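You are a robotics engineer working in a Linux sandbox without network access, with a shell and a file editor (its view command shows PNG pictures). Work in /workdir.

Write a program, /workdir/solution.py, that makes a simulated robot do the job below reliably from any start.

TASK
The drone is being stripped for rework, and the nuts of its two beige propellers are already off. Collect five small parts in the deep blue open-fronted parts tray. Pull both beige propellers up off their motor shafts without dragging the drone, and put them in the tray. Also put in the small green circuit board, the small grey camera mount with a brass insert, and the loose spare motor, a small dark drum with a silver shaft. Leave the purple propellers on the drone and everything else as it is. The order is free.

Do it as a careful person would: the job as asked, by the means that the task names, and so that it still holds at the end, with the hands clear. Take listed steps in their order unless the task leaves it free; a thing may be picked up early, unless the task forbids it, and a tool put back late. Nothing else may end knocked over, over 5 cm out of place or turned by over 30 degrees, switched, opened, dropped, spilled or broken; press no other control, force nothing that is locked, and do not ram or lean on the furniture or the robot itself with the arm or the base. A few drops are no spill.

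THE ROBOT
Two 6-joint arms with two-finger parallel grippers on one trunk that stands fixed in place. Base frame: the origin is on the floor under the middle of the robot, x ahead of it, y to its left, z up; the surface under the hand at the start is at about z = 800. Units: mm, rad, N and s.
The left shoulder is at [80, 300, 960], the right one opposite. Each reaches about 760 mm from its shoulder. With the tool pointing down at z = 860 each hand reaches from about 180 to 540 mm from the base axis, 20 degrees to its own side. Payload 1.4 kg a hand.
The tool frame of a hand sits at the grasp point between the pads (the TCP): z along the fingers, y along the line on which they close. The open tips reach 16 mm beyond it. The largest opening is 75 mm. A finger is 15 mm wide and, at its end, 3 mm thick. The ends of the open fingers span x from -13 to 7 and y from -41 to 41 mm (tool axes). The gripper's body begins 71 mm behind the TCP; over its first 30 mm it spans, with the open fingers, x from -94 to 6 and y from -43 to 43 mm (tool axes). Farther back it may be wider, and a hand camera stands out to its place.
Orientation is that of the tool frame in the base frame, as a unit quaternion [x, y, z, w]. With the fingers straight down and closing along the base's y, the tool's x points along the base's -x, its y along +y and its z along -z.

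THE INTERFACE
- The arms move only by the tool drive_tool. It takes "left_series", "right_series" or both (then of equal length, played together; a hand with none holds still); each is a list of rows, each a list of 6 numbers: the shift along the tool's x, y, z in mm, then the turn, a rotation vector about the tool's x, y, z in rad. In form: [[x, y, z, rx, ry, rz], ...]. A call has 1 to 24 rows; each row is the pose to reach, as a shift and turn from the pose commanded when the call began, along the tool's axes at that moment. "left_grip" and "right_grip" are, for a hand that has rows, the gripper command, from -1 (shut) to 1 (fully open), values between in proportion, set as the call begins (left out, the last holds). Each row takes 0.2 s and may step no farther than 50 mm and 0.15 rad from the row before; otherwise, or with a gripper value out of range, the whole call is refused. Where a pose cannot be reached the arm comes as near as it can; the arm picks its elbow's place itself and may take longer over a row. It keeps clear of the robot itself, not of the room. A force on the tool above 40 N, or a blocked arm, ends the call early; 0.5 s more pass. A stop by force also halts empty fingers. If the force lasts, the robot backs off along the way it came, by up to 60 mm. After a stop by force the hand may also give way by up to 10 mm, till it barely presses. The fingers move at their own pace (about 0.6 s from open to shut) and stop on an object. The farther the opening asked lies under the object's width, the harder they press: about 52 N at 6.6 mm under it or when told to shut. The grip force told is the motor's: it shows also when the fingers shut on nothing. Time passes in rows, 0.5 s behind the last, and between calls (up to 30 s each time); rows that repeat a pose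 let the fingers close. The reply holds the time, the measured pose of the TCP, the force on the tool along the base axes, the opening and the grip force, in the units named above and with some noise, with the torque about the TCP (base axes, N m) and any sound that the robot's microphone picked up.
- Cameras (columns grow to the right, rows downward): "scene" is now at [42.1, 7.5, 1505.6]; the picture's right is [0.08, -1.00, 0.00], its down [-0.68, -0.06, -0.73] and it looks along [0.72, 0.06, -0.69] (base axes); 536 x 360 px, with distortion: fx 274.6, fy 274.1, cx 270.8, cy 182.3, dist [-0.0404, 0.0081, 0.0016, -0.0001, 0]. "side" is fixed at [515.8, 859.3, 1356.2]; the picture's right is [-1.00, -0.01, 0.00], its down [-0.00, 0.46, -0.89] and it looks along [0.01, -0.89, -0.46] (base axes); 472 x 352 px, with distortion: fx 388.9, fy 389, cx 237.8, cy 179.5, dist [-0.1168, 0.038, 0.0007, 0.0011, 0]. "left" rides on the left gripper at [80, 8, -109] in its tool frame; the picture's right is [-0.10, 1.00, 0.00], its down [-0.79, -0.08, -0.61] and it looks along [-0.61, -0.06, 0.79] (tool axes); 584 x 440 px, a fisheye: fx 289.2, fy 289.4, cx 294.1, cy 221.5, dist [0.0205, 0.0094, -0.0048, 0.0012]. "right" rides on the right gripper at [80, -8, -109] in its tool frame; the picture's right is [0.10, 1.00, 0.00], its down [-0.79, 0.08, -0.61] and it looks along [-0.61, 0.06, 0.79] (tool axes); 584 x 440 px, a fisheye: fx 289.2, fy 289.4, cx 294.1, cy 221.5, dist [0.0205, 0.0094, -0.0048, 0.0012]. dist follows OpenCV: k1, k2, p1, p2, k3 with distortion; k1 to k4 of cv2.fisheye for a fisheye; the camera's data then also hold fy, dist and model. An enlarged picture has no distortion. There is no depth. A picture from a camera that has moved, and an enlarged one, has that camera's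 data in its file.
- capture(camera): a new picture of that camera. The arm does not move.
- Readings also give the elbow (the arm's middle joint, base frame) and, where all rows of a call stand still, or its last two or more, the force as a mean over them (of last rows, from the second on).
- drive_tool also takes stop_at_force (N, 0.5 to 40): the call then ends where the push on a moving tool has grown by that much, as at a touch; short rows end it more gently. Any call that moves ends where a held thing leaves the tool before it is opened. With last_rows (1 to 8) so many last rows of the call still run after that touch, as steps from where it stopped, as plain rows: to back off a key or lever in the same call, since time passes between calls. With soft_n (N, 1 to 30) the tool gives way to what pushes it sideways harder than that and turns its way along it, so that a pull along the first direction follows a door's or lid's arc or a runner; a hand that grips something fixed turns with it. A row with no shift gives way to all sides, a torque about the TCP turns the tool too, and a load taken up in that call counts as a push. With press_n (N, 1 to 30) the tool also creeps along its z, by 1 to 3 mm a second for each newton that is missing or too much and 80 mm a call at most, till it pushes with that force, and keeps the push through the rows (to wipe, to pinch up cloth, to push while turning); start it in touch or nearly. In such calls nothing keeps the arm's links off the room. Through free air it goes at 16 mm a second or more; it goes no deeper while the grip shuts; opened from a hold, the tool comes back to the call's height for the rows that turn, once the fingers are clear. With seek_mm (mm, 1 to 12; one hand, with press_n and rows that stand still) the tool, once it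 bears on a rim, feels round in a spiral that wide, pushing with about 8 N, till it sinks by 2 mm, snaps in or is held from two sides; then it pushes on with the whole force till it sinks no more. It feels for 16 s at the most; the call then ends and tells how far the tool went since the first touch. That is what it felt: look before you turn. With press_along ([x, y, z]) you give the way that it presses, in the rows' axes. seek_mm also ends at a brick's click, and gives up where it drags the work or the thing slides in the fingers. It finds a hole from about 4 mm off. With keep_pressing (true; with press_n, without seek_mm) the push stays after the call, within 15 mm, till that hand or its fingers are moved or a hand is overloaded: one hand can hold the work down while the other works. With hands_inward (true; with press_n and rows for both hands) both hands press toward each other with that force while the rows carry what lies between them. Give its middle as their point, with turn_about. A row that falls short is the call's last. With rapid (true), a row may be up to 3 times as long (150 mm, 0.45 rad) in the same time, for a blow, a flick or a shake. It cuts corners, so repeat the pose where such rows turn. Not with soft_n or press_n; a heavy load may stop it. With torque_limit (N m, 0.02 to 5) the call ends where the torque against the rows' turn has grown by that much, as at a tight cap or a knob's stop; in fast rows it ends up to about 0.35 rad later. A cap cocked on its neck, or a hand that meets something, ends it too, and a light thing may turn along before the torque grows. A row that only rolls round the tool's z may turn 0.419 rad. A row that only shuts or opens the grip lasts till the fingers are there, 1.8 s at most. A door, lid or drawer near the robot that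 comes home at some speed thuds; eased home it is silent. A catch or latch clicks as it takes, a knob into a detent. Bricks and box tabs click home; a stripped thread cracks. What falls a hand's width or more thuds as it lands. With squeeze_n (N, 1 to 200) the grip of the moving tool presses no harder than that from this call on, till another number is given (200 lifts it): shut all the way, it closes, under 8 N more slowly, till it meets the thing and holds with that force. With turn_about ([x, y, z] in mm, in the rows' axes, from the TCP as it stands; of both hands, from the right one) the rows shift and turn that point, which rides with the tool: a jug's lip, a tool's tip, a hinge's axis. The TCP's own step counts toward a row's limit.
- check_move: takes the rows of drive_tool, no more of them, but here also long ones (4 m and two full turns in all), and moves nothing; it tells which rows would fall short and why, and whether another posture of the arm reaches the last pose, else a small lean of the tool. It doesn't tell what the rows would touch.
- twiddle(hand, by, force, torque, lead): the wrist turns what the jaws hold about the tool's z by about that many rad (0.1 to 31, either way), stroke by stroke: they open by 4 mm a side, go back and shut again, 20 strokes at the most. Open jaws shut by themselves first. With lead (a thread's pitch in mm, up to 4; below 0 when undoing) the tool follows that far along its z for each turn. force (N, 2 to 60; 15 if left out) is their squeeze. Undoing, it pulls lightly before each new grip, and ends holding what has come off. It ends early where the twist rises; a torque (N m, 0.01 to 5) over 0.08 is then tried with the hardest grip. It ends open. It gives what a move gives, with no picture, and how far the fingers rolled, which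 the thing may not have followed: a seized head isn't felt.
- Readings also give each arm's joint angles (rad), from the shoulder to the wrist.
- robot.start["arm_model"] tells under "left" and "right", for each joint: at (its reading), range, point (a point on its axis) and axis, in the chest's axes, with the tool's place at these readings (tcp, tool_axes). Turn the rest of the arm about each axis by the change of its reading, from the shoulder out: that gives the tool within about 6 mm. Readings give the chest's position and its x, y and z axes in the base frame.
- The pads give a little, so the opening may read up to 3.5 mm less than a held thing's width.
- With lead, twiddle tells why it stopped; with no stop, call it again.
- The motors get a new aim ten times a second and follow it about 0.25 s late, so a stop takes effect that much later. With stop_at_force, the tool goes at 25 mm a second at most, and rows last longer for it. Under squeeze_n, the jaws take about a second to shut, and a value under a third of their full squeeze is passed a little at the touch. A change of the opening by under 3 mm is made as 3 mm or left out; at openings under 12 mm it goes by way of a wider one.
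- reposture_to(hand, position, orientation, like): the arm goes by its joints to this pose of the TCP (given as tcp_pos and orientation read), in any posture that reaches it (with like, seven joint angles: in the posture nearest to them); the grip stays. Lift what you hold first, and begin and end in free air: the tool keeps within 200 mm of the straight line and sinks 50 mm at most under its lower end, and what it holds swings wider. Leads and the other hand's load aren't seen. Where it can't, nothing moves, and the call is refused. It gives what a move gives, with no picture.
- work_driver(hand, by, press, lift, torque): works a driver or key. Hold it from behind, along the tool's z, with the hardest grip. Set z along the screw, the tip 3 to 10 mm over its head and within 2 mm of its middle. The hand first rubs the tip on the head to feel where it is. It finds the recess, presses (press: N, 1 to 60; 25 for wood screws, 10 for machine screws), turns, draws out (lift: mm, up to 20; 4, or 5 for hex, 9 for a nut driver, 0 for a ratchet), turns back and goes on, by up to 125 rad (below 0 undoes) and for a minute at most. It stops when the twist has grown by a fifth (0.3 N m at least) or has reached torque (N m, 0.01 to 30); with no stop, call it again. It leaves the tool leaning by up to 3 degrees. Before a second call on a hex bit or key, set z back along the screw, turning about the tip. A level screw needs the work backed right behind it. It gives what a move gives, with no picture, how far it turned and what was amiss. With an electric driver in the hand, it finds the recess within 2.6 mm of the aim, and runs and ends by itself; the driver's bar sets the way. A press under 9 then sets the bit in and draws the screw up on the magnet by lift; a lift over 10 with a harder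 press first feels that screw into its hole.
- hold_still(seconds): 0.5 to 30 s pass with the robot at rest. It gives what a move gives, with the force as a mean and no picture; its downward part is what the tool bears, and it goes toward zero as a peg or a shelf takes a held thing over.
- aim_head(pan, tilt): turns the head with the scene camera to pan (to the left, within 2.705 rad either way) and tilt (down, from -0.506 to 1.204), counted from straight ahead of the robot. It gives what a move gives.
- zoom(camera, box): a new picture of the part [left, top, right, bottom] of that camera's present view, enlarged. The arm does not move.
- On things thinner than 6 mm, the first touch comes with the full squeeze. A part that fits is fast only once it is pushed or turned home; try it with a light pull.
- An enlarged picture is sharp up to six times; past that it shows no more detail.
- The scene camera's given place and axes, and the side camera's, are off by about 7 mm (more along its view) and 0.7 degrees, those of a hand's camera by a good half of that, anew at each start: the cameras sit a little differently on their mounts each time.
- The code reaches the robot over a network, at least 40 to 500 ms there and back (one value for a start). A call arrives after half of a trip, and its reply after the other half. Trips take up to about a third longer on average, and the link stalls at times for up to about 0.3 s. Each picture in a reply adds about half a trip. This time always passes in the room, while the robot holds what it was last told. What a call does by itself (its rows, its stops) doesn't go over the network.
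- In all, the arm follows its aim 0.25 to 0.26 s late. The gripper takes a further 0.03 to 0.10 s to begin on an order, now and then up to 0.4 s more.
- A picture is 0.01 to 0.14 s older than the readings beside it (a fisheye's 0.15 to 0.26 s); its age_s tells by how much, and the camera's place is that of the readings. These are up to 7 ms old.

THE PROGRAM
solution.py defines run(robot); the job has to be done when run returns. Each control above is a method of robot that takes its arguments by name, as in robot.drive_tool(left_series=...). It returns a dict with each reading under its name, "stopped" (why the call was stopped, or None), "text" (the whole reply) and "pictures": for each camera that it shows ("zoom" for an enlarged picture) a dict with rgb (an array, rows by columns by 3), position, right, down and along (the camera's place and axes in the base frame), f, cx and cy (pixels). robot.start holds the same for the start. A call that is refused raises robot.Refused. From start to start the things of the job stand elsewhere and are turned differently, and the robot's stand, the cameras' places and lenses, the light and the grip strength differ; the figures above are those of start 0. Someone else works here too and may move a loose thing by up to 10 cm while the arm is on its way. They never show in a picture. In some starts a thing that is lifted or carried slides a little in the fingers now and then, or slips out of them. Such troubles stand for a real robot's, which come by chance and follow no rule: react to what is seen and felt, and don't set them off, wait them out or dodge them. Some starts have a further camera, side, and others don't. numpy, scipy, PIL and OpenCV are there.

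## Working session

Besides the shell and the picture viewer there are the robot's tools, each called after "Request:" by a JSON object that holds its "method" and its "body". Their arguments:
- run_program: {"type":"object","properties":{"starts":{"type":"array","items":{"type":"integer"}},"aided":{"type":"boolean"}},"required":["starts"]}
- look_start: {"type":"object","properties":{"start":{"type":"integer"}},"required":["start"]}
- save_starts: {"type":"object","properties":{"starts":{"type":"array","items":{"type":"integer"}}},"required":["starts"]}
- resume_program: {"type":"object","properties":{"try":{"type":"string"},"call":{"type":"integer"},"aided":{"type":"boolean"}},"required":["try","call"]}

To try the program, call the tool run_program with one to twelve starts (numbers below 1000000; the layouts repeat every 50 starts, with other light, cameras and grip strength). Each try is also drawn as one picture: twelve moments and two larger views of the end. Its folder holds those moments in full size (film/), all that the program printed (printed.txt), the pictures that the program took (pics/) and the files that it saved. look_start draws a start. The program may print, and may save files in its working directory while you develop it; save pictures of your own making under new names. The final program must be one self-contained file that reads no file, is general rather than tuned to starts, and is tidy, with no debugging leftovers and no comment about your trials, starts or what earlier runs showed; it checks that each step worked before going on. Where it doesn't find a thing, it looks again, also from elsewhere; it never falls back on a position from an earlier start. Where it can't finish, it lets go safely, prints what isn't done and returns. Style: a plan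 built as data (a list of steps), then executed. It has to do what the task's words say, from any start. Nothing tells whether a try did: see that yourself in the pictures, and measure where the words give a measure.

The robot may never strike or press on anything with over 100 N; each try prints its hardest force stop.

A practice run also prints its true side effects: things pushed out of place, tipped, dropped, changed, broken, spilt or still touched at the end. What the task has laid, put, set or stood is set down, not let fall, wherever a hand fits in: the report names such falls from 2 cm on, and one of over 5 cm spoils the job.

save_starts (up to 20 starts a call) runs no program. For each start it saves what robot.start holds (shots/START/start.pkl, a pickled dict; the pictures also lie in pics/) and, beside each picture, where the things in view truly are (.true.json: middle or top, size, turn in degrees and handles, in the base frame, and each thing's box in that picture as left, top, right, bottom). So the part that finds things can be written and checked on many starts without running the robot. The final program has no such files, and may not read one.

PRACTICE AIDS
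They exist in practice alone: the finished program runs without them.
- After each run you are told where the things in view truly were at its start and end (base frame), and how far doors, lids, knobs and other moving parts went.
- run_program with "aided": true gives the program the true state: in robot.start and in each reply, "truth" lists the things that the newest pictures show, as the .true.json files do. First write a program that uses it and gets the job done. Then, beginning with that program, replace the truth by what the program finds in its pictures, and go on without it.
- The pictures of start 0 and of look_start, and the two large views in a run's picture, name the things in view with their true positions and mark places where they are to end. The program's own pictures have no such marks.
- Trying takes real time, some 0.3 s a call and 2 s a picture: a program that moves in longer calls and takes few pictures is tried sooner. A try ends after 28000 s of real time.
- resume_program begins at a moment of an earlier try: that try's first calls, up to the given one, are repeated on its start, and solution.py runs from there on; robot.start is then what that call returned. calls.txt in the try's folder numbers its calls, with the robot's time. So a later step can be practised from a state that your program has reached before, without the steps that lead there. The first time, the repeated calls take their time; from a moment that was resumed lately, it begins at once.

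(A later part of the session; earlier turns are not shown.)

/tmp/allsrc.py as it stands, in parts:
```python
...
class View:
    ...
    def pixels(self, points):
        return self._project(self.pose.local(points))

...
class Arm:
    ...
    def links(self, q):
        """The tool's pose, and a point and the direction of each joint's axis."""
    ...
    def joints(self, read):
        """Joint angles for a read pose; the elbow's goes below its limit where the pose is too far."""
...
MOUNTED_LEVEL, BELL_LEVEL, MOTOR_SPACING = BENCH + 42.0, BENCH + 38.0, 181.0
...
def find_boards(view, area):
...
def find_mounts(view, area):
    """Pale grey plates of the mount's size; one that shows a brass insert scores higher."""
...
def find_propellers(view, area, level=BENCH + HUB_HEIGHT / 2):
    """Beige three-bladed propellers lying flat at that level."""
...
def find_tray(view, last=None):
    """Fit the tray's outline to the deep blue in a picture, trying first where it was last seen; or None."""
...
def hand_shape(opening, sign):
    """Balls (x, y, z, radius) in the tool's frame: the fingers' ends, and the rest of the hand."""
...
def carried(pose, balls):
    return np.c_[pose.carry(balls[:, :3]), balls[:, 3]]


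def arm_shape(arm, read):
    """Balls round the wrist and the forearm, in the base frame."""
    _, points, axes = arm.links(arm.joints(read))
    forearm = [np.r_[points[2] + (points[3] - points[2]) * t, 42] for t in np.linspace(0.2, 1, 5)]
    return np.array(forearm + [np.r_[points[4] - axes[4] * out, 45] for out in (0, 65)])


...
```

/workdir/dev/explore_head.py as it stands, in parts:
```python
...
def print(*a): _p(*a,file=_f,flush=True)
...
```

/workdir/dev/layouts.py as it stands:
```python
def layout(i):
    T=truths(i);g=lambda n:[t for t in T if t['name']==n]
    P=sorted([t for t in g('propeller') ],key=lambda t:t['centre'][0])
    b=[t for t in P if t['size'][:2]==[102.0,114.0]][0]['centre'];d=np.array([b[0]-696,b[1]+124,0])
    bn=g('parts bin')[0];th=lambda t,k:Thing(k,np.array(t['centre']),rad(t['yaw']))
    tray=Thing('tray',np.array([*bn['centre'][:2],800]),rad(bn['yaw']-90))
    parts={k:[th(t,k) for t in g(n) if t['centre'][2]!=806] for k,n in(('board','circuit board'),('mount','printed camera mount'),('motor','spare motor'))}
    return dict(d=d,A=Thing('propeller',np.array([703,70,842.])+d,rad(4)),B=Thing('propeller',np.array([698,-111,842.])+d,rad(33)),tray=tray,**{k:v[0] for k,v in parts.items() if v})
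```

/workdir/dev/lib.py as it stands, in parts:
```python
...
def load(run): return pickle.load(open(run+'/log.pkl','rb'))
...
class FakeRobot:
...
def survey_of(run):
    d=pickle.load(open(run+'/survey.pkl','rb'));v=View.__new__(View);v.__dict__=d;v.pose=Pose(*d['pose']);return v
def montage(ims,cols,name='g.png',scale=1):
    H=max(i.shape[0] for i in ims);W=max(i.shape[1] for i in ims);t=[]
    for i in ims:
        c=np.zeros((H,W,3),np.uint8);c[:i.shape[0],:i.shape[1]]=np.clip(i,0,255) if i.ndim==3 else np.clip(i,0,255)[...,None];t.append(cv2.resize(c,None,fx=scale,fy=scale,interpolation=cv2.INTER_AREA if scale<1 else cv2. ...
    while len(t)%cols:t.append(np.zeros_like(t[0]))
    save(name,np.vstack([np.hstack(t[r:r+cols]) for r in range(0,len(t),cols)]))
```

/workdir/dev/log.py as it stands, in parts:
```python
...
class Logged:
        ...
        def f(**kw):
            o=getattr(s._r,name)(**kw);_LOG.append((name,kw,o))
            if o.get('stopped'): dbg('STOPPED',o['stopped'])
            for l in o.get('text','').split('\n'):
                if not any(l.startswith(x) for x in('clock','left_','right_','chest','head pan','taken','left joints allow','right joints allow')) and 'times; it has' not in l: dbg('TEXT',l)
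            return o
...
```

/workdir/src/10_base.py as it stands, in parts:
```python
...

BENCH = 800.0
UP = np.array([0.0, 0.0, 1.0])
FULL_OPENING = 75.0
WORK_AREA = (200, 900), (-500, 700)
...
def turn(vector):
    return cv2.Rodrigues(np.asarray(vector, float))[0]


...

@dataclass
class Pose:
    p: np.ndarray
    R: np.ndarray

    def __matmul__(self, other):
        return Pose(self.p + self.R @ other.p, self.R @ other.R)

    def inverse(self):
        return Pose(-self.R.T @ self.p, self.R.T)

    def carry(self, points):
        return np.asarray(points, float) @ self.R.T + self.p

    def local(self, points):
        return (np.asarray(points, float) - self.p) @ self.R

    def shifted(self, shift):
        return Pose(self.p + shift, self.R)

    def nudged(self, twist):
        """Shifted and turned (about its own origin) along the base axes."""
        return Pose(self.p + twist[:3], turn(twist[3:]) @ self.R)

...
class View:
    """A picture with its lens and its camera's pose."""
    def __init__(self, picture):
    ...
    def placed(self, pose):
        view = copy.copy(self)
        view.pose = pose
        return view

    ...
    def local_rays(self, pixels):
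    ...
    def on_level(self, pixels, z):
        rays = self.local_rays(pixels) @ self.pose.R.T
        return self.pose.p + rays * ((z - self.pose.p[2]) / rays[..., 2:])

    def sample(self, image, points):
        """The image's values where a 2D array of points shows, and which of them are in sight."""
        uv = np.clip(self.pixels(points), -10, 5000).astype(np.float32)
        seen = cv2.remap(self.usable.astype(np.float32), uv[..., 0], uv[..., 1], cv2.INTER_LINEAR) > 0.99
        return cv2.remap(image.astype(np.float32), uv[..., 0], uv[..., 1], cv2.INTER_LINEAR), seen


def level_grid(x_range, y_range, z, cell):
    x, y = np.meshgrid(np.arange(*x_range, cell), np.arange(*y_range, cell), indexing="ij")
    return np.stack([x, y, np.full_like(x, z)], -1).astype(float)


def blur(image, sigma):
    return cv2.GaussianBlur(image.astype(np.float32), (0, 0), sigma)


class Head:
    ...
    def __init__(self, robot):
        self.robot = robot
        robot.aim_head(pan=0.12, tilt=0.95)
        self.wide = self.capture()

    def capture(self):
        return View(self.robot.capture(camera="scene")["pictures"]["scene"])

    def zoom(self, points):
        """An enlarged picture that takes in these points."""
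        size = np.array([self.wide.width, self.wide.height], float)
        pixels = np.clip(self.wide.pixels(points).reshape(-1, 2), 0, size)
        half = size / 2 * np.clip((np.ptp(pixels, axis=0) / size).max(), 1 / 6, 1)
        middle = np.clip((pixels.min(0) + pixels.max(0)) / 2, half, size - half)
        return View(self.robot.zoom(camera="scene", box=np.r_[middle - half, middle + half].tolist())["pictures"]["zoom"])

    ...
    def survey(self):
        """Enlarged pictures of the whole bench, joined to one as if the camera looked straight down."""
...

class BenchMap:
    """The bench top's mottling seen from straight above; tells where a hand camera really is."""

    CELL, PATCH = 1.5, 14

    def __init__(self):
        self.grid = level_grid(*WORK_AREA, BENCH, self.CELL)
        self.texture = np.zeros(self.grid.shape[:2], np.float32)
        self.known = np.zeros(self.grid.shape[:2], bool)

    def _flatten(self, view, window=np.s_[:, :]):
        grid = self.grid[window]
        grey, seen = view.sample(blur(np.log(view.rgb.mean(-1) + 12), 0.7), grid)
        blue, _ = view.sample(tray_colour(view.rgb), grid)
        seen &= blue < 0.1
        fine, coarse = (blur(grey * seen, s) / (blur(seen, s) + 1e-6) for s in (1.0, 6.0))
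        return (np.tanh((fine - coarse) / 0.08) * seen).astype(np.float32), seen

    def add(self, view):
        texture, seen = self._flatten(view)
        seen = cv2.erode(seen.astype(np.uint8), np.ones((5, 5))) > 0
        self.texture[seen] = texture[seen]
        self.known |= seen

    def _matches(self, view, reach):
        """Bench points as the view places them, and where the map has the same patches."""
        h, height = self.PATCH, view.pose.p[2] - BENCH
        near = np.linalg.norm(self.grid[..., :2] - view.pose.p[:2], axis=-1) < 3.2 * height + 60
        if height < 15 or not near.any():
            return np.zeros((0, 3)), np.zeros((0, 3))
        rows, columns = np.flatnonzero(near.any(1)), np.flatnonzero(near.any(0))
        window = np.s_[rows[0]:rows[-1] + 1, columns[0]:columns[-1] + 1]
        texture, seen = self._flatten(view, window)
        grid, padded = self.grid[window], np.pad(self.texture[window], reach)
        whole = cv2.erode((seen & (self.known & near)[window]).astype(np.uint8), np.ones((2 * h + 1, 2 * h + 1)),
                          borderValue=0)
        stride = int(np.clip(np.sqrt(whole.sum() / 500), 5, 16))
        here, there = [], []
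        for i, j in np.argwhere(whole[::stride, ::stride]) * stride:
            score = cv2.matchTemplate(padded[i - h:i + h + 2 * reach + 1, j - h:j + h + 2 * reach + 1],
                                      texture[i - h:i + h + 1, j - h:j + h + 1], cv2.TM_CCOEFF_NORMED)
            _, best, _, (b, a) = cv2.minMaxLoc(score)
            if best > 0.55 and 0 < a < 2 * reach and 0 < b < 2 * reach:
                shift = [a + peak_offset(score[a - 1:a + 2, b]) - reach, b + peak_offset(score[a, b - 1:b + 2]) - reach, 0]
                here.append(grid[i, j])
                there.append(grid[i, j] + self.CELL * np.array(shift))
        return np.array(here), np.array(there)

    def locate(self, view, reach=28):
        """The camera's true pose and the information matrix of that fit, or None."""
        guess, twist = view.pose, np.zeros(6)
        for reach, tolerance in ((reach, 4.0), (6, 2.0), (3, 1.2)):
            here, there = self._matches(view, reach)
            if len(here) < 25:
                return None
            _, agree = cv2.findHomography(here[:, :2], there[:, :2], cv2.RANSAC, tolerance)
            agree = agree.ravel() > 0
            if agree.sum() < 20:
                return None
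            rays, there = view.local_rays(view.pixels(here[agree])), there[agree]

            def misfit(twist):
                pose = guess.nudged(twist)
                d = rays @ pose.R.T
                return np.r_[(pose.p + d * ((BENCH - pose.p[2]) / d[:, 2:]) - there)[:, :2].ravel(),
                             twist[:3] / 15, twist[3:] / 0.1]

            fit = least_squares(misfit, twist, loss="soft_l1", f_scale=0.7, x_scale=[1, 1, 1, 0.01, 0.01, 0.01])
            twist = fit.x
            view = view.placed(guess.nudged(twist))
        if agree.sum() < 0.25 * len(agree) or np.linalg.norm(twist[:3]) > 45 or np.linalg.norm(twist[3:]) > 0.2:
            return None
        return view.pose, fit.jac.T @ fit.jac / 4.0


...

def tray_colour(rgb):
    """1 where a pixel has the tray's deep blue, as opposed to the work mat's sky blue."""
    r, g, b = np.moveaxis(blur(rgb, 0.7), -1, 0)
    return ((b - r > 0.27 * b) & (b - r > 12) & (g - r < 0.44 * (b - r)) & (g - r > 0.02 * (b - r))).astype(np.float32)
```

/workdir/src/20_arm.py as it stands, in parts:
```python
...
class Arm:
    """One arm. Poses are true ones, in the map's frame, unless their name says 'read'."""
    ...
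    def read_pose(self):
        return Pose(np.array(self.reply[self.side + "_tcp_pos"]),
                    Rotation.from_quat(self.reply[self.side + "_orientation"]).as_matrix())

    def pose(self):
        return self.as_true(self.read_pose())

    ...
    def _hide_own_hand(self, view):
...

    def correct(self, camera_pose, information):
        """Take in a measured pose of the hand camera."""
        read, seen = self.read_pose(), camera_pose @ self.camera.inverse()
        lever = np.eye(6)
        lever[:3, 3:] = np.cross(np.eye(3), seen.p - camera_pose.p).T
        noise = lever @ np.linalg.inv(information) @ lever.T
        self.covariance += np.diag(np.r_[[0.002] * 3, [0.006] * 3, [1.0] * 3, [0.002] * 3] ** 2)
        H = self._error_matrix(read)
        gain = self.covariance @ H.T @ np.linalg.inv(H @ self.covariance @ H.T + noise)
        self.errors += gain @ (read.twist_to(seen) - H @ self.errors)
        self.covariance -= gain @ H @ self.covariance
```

```bash
cd /workdir; python3 - <<'E'
s=open('/workdir/src/10_base.py').read()
s=s.replace('''        self.wide = self.capture()

    def capture(self):
        return View(self.robot.capture(camera="scene")["pictures"]["scene"])
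''','''        self.twist = np.zeros(6)
        self.wide = self.capture()

    def _view(self, picture):
        view = View(picture)
        return view.placed(view.pose.nudged(self.twist))

    def capture(self):
        return self._view(self.robot.capture(camera="scene")["pictures"]["scene"])
''')
s=s.replace('''return View(self.robot.zoom(camera="scene", box=np.r_[middle - half, middle + half].tolist())["pictures"]["zoom"])''','''reply = self.robot.zoom(camera="scene", box=np.r_[middle - half, middle + half].tolist())
        return self._view(reply["pictures"]["zoom"])''')
s=s.replace('''    def locate(self, view, reach=28):
        """The camera's true pose and the information matrix of that fit, or None."""''','''    def locate(self, view, reach=28):
        """Where the camera truly is, or None."""''')
s=s.replace("        return view.pose, fit.jac.T @ fit.jac / 4.0\n","        return Fix(view.pose, fit.jac.T @ fit.jac / 4.0, rays, there)\n")
s=s.replace('''                pose = guess.nudged(twist)
                d = rays @ pose.R.T
                return np.r_[(pose.p + d * ((BENCH - pose.p[2]) / d[:, 2:]) - there)[:, :2].ravel(),
                             twist[:3] / 15, twist[3:] / 0.1]''','''                return np.r_[(guess.nudged(twist).hits(rays, BENCH) - there)[:, :2].ravel(), twist[:3] / 15, twist[3:] / 0.1]''')
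s=s.replace('''    def shifted(self, shift):''','''    def hits(self, rays, z):
        """Where rays, given along the pose's own axes, meet a level."""
        rays = rays @ self.R.T
        return self.p + rays * ((z - self.p[2]) / rays[..., 2:])

    def shifted(self, shift):''')
s=s.replace('''        rays = self.local_rays(pixels) @ self.pose.R.T
        return self.pose.p + rays * ((z - self.pose.p[2]) / rays[..., 2:])
''','''        return self.pose.hits(self.local_rays(pixels), z)
''')
s=s.replace('''class BenchMap:''','''@dataclass
class Fix:
    """A camera's pose, the information matrix of its fit, and the matched rays and bench points."""
    pose: Pose
    information: np.ndarray
    rays: np.ndarray
    points: np.ndarray


def true_seat(eye, fixes, ends, length):
    """The twist that mends the head camera's height and tilt, from hand-camera fixes and a known length."""
    def misfit(x):
        mended = eye.nudged(np.r_[0, 0, x[:3], 0])
        a, b = mended.hits(eye.local(ends), ends[0][2])
        misses = [(fix.pose.nudged(twist).hits(fix.rays, BENCH) - mended.hits(eye.local(fix.points), BENCH))[:, :2].ravel()
                  for fix, twist in zip(fixes, x[3:].reshape(-1, 6))]
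        return np.concatenate([[20 * (np.linalg.norm(a - b) - length), x[0] / 15, x[1] / 0.012, x[2] / 0.012]] + misses)

    scale = [1, 0.002, 0.002] + [1, 1, 1, 0.005, 0.005, 0.005] * len(fixes)
    return np.r_[0, 0, least_squares(misfit, np.zeros(len(scale)), x_scale=scale).x[:3], 0]


class BenchMap:''')
s=s.replace('''    def __init__(self):
        self.grid = level_grid(*WORK_AREA, BENCH, self.CELL)
        self.texture = np.zeros(self.grid.shape[:2], np.float32)
        self.known = np.zeros(self.grid.shape[:2], bool)
''','''    def __init__(self, survey):
        self.grid = level_grid(*WORK_AREA, BENCH, self.CELL)
        self.texture, self.known = self._flatten(survey)
''')
i=s.index("    def add(self, view):");j=s.index("    def _matches(")
s=s[:i]+s[j:]
open('/workdir/src/10_base.py','w').write(s)
s=open('/workdir/src/20_arm.py').read()
s=s.replace('''    def correct(self, camera_pose, information):
        """Take in a measured pose of the hand camera."""
        read, seen = self.read_pose(), camera_pose @ self.camera.inverse()
        lever = np.eye(6)
        lever[:3, 3:] = np.cross(np.eye(3), seen.p - camera_pose.p).T
        noise = lever @ np.linalg.inv(information) @ lever.T''','''    def correct(self, fix):
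        """Take in a measured pose of the hand camera."""
        read, seen = self.read_pose(), fix.pose @ self.camera.inverse()
        lever = np.eye(6)
        lever[:3, 3:] = np.cross(np.eye(3), seen.p - fix.pose.p).T
        noise = lever @ np.linalg.inv(fix.information) @ lever.T''')
open('/workdir/src/20_arm.py','w').write(s)
E
cat > dev/t16.py <<'E'
exec(open('/workdir/dev/lib.py').read());exec(open('/workdir/dev/layouts.py').read())
np.set_printoptions(precision=2)
def pts(v):
    return np.array([find_boards(v,WORK_AREA)[0].p,find_mounts(v,WORK_AREA)[0].p,find_tray(v).p]+[p.p for p in sorted(find_propellers(v,((500,860),(-400,300)),MOUNTED_LEVEL),key=lambda t:t.p[1])])
def rigid(src,dst):
    a=src[:,:2]-src[:,:2].mean(0);b=dst[:,:2]-dst[:,:2].mean(0);th=np.arctan2((a[:,0]*b[:,1]-a[:,1]*b[:,0]).sum(),(a*b).sum())
    return np.linalg.norm(a@turn(th*UP)[:2,:2].T-b,axis=1),(src-dst)[:,:2].mean(0),np.degrees(th).round(2)
for r in sorted(glob.glob('runs/012_*')):
    i=int(r.split('start')[1]);v=survey_of(r);Lo=layout(i);st,L=load(r)
    dst=np.array([Lo[k].p for k in('board','mount','tray','B','A')]);src=pts(v);M=BenchMap(v)
    R=FakeRobot(i);R.start=st;views=[]
    for h in('right','left'):
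        a=Arm(R,h);w=View(st['pictures'][h]);a._hide_own_hand(w);views.append(w)
    for w in [View(o['pictures']['left']) for n,kw,o in L if n=='capture' and kw['camera']=='left'][1:]: a._hide_own_hand(w);views.append(w)
    fx=[M.locate(w,40) for w in views];print(i,[len(f.rays) if f else None for f in fx],*rigid(src,dst))
    for sel in([0],[2],[0,2,3]):
        F=[fx[k] for k in sel if fx[k]];tw=true_seat(v.pose,F,src[3:]+UP*3.5,181.1)
        print('    ',sel,tw[2].round(1),np.degrees(tw[3:5]),*(rigid(pts(v.placed(v.pose.nudged(tw))),dst) if len(sel)>1 else ''))
E
python3 dev/t16.py
```

```text
1 [388, 257, 196, 264] [4.41 1.42 3.06 1.12 2.57] [15.52  9.61] 0.81
     [0] -0.4 [-1.32  0.87]
     [2] 6.5 [-0.85  1.37]
     [0, 2, 3] 1.1 [-1.03  0.94] [1.43 1.05 2.51 1.26 2.05] [-1.22 -2.36] 0.57
13 [221, 89, 259, 265] [ 4.1   7.99 10.45  8.81  5.23] [-17.3   -5.33] -0.14
     [0] 12.9 [-0.22 -0.57]
     [2] 14.3 [ 0.28 -0.56]
     [0, 2, 3] 12.9 [ 0.18 -0.64] [0.88 0.93 0.67 0.13 0.43] [ 8.23 -1.05] 0.37
16 [399, 385, 275, 279] [0.62 0.86 0.17 0.47 1.01] [10.36  5.49] -0.35
     [0] 6.6 [0.15 0.41]
     [2] 11.5 [0.34 0.76]
     [0, 2, 3] 11.0 [0.39 0.69] [1.29 1.53 1.84 0.46 1.14] [5.38 9.79] -0.02
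19 [401, 405, 362, 325] [0.93 1.13 1.44 1.48 1.56] [-2.86  0.48] 0.17
     [0] -2.5 [-0.16 -0.37]
     [2] 3.4 [0.02 0.07]
     [0, 2, 3] 4.2 [0.03 0.14] [1.37 1.92 2.52 0.24 0.89] [-2.45  1.03] 0.23
21 [372, 318, 247, 284] [2.69 0.82 1.63 1.04 0.9 ] [21.12 -5.46] 0.59
     [0] 8.4 [-0.33  1.07]
     [2] 11.0 [0.26 1.25]
     [0, 2, 3] 11.5 [-0.18  1.32] [1.34 0.74 1.72 0.97 1.59] [ 4.33 -7.15] 0.87
25 [204, 136, 275, 242] [0.73 0.99 0.92 0.78 1.03] [2.49 5.91] -0.24
     [0] 2.3 [-0.63  0.15]
     [2] 6.9 [0.52 0.46]
     [0, 2, 3] 3.9 [-0.05  0.24] [0.94 1.11 0.9  0.51 1.1 ] [0.86 5.61] -0.16
26 [368, 213, 194, 266] [0.58 0.64 0.83 0.58 1.41] [-4.58 -4.06] -0.27
     [0] -0.7 [ 0.19 -0.12]
     [2] -1.7 [ 0.09 -0.18]
     [0, 2, 3] 3.4 [0.3  0.22] [1.29 0.85 1.45 0.39 1.42] [-6.04 -0.24] -0.03
7 [339, 210, 264, 273] [1.96 1.29 2.91 2.63 2.41] [-1.19  4.25] 0.74
     [0] 5.8 [-0.33  0.02]
     [2] 13.1 [-0.15  0.64]
     [0, 2, 3] 12.0 [0.   0.54] [1.45 1.29 1.91 0.86 1.5 ] [-2.25  5.17] 0.87
```

```bash
cd /workdir; python3 - <<'E'
s=open('/workdir/src/10_base.py').read()
s=s.replace('''        self.texture, self.known = self._flatten(survey)
''','''        light = np.log(survey.rgb.mean(-1) + 12)
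        speckle, _ = survey.sample(blur(abs(blur(light, 1.0) - blur(light, 3.0)), 6.0), self.grid)
        self.grid[speckle > FELT_SPECKLE, 2] = FELT
        self.texture, self.known = self._flatten(survey)
''')
s=s.replace("BENCH = 800.0\n","BENCH, FELT, FELT_SPECKLE = 800.0, 805.0, 0.035\n")
s=s.replace('''        blue, _ = view.sample(tray_colour(view.rgb), grid)
        seen &= blue < 0.1
''','''        blue, _ = view.sample(blueness(view.rgb), grid)
        seen &= blue < 0.1
''')
s=s.replace("(guess.nudged(twist).hits(rays, BENCH) - there)","(guess.nudged(twist).hits(rays, there[:, 2:]) - there)")
s=s.replace('''        misses = [(fix.pose.nudged(twist).hits(fix.rays, BENCH) - mended.hits(eye.local(fix.points), BENCH))[:, :2].ravel()
''','''        misses = [(fix.pose.nudged(twist).hits(fix.rays, fix.points[:, 2:])
                   - mended.hits(eye.local(fix.points), fix.points[:, 2:]))[:, :2].ravel()
''')
s=s.replace('''def tray_colour(rgb):''','''def blueness(rgb):
    """1 on the tray and the work mat, which can both be moved."""
    r, _, b = np.moveaxis(blur(rgb, 1.5), -1, 0)
    return ((b - r > 0.4 * b) & (b - r > 20)).astype(np.float32)


def tray_colour(rgb):''')
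open('/workdir/src/10_base.py','w').write(s)
E
cat > dev/t14.py <<'E'
exec(open('/workdir/dev/lib.py').read());exec(open('/workdir/dev/layouts.py').read())
ims=[]
for r in sorted(glob.glob('runs/012_*')):
    v=survey_of(r);M=BenchMap(v);light = np.log(v.rgb.mean(-1) + 12)
    sp,_=v.sample(blur(abs(blur(light, 1.0) - blur(light, 3.0)), 6.0), M.grid)
    print(r,np.percentile(sp[130:220,100:200],[50,99]).round(3)*1000,np.percentile(sp[325:335,500:700],[5,50]).round(3)*1000)
    ims.append(np.dstack([128+100*M.texture,128+100*M.texture,(M.grid[...,2]-800)*50])[::-1,::-1])
montage(ims[:4],2,scale=.8)
E
python3 dev/t14.py; python3 dev/t16.py
```

```text
runs/012_start1 [12. 20.] [27. 87.]
runs/012_start13 [14. 23.] [ 3. 60.]
runs/012_start16 [ 16. 110.] [49. 70.]
runs/012_start19 [ 13. 153.] [52. 69.]
runs/012_start21 [12. 21.] [ 3. 80.]
runs/012_start25 [12. 19.] [23. 77.]
runs/012_start26 [16. 25.] [50. 67.]
runs/012_start7 [11. 19.] [50. 68.]
1 [404, 225, 247, 357] [4.41 1.42 3.06 1.12 2.57] [15.52  9.61] 0.81
     [0] -1.9 [-1.09  0.7 ]
     [2] 5.5 [-0.57  1.22]
     [0, 2, 3] -0.7 [-0.94  0.77] [1.37 0.85 2.35 1.19 1.73] [ 0.65 -1.34] 0.57
13 [232, 84, 307, 332] [ 4.1   7.99 10.45  8.81  5.23] [-17.3   -5.33] -0.14
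     [0] 14.2 [-0.11 -0.49]
     [2] 13.4 [ 0.22 -0.61]
     [0, 2, 3] 10.8 [ 0.3  -0.83] [1.29 0.81 1.06 0.13 0.52] [10.61  0.3 ] 0.47
16 [375, 381, 306, 287] [0.62 0.86 0.17 0.47 1.01] [10.36  5.49] -0.35
     [0] 7.2 [0.08 0.5 ]
     [2] 6.0 [0.47 0.19]
     [0, 2, 3] 5.9 [0.31 0.26] [0.92 0.94 0.94 0.36 0.72] [9.54 8.75] -0.13
19 [426, 417, 352, 318] [0.93 1.13 1.44 1.48 1.56] [-2.86  0.48] 0.17
     [0] -2.5 [ 0.09 -0.52]
     [2] 1.0 [ 0.11 -0.21]
     [0, 2, 3] -1.7 [ 0.04 -0.41] [1.15 0.92 1.55 0.16 0.39] [3.19 0.91] 0.12
21 [382, 315, 327, 270] [2.69 0.82 1.63 1.04 0.9 ] [21.12 -5.46] 0.59
     [0] 6.0 [-0.03  0.85]
     [2] 8.6 [0.05 1.06]
     [0, 2, 3] 8.6 [-0.05  1.07] [1.22 0.52 1.38 0.95 1.34] [ 7.11 -5.72] 0.84
25 [200, 132, 323, 282] [0.73 0.99 0.92 0.78 1.03] [2.49 5.91] -0.24
     [0] 0.4 [-0.3  -0.02]
     [2] -0.0 [ 0.03 -0.07]
     [0, 2, 3] 1.7 [0.12 0.06] [1.22 1.05 1.08 0.61 1.04] [3.06 7.65] -0.08
26 [372, 225, 261, 360] [0.58 0.64 0.83 0.58 1.41] [-4.58 -4.06] -0.27
     [0] 0.5 [0.05 0.02]
     [2] -2.7 [ 0.67 -0.39]
     [0, 2, 3] -3.1 [ 0.39 -0.37] [1.02 0.73 0.64 0.36 0.68] [-0.1   0.44] -0.19
7 [441, 210, 266, 330] [1.96 1.29 2.91 2.63 2.41] [-1.19  4.25] 0.74
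     [0] 3.9 [-0.27 -0.15]
     [2] 6.9 [0.1  0.09]
     [0, 2, 3] 3.7 [-0.02 -0.18] [1.37 0.59 1.42 0.36 0.78] [4.98 4.49] 0.66
```

View /workdir/view/g.png

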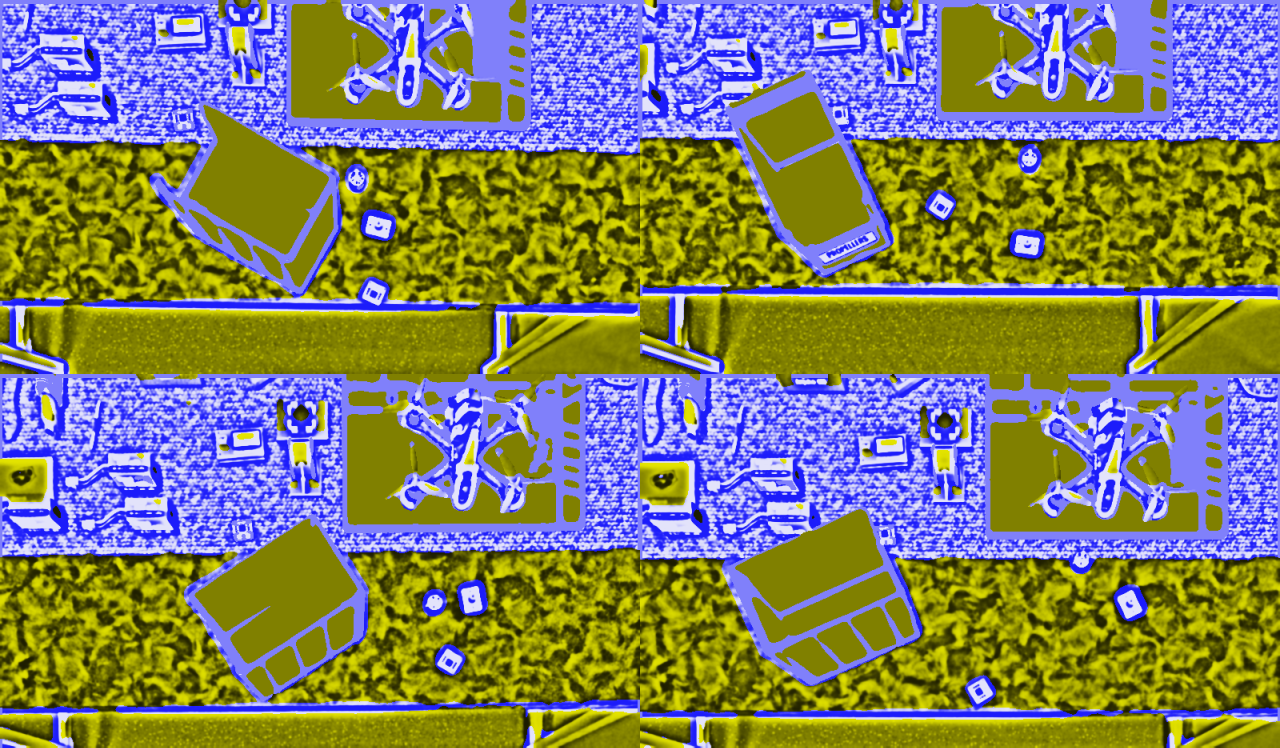

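```bash
cd /workdir; cat > dev/t14.py <<'E'
exec(open('/workdir/dev/lib.py').read());exec(open('/workdir/dev/layouts.py').read())
ims=[]
for i in(21,4):
    R=FakeRobot(i);v=View(R.start['pictures']['side']);k=2.5
    im=cv2.resize(v.rgb,None,fx=k,fy=k,interpolation=cv2.INTER_CUBIC)
    for h in('left','right'):
        a=Arm(R,h);rd=a.read_pose();_,pts,ax=a.links(a.joints(rd))
        P=((v.pixels(np.vstack([pts,rd.p]))+.5)*k).astype(np.int32);cv2.polylines(im,[P],False,(255,0,0),1)
        for b in np.vstack([arm_shape(a,rd),carried(rd,hand_shape(75,a.sign)[1])]):
            u=(v.pixels(b[:3])+.5)*k;cv2.circle(im,tuple(u.astype(int)),max(1,int(b[3]*v.focal[0]*k/v.pose.local(b[:3])[2])),(255,255,0),1)
    ims.append(im[:760,400:])
montage(ims,2)
E
python3 dev/t14.py
```

```text
(no output)
```

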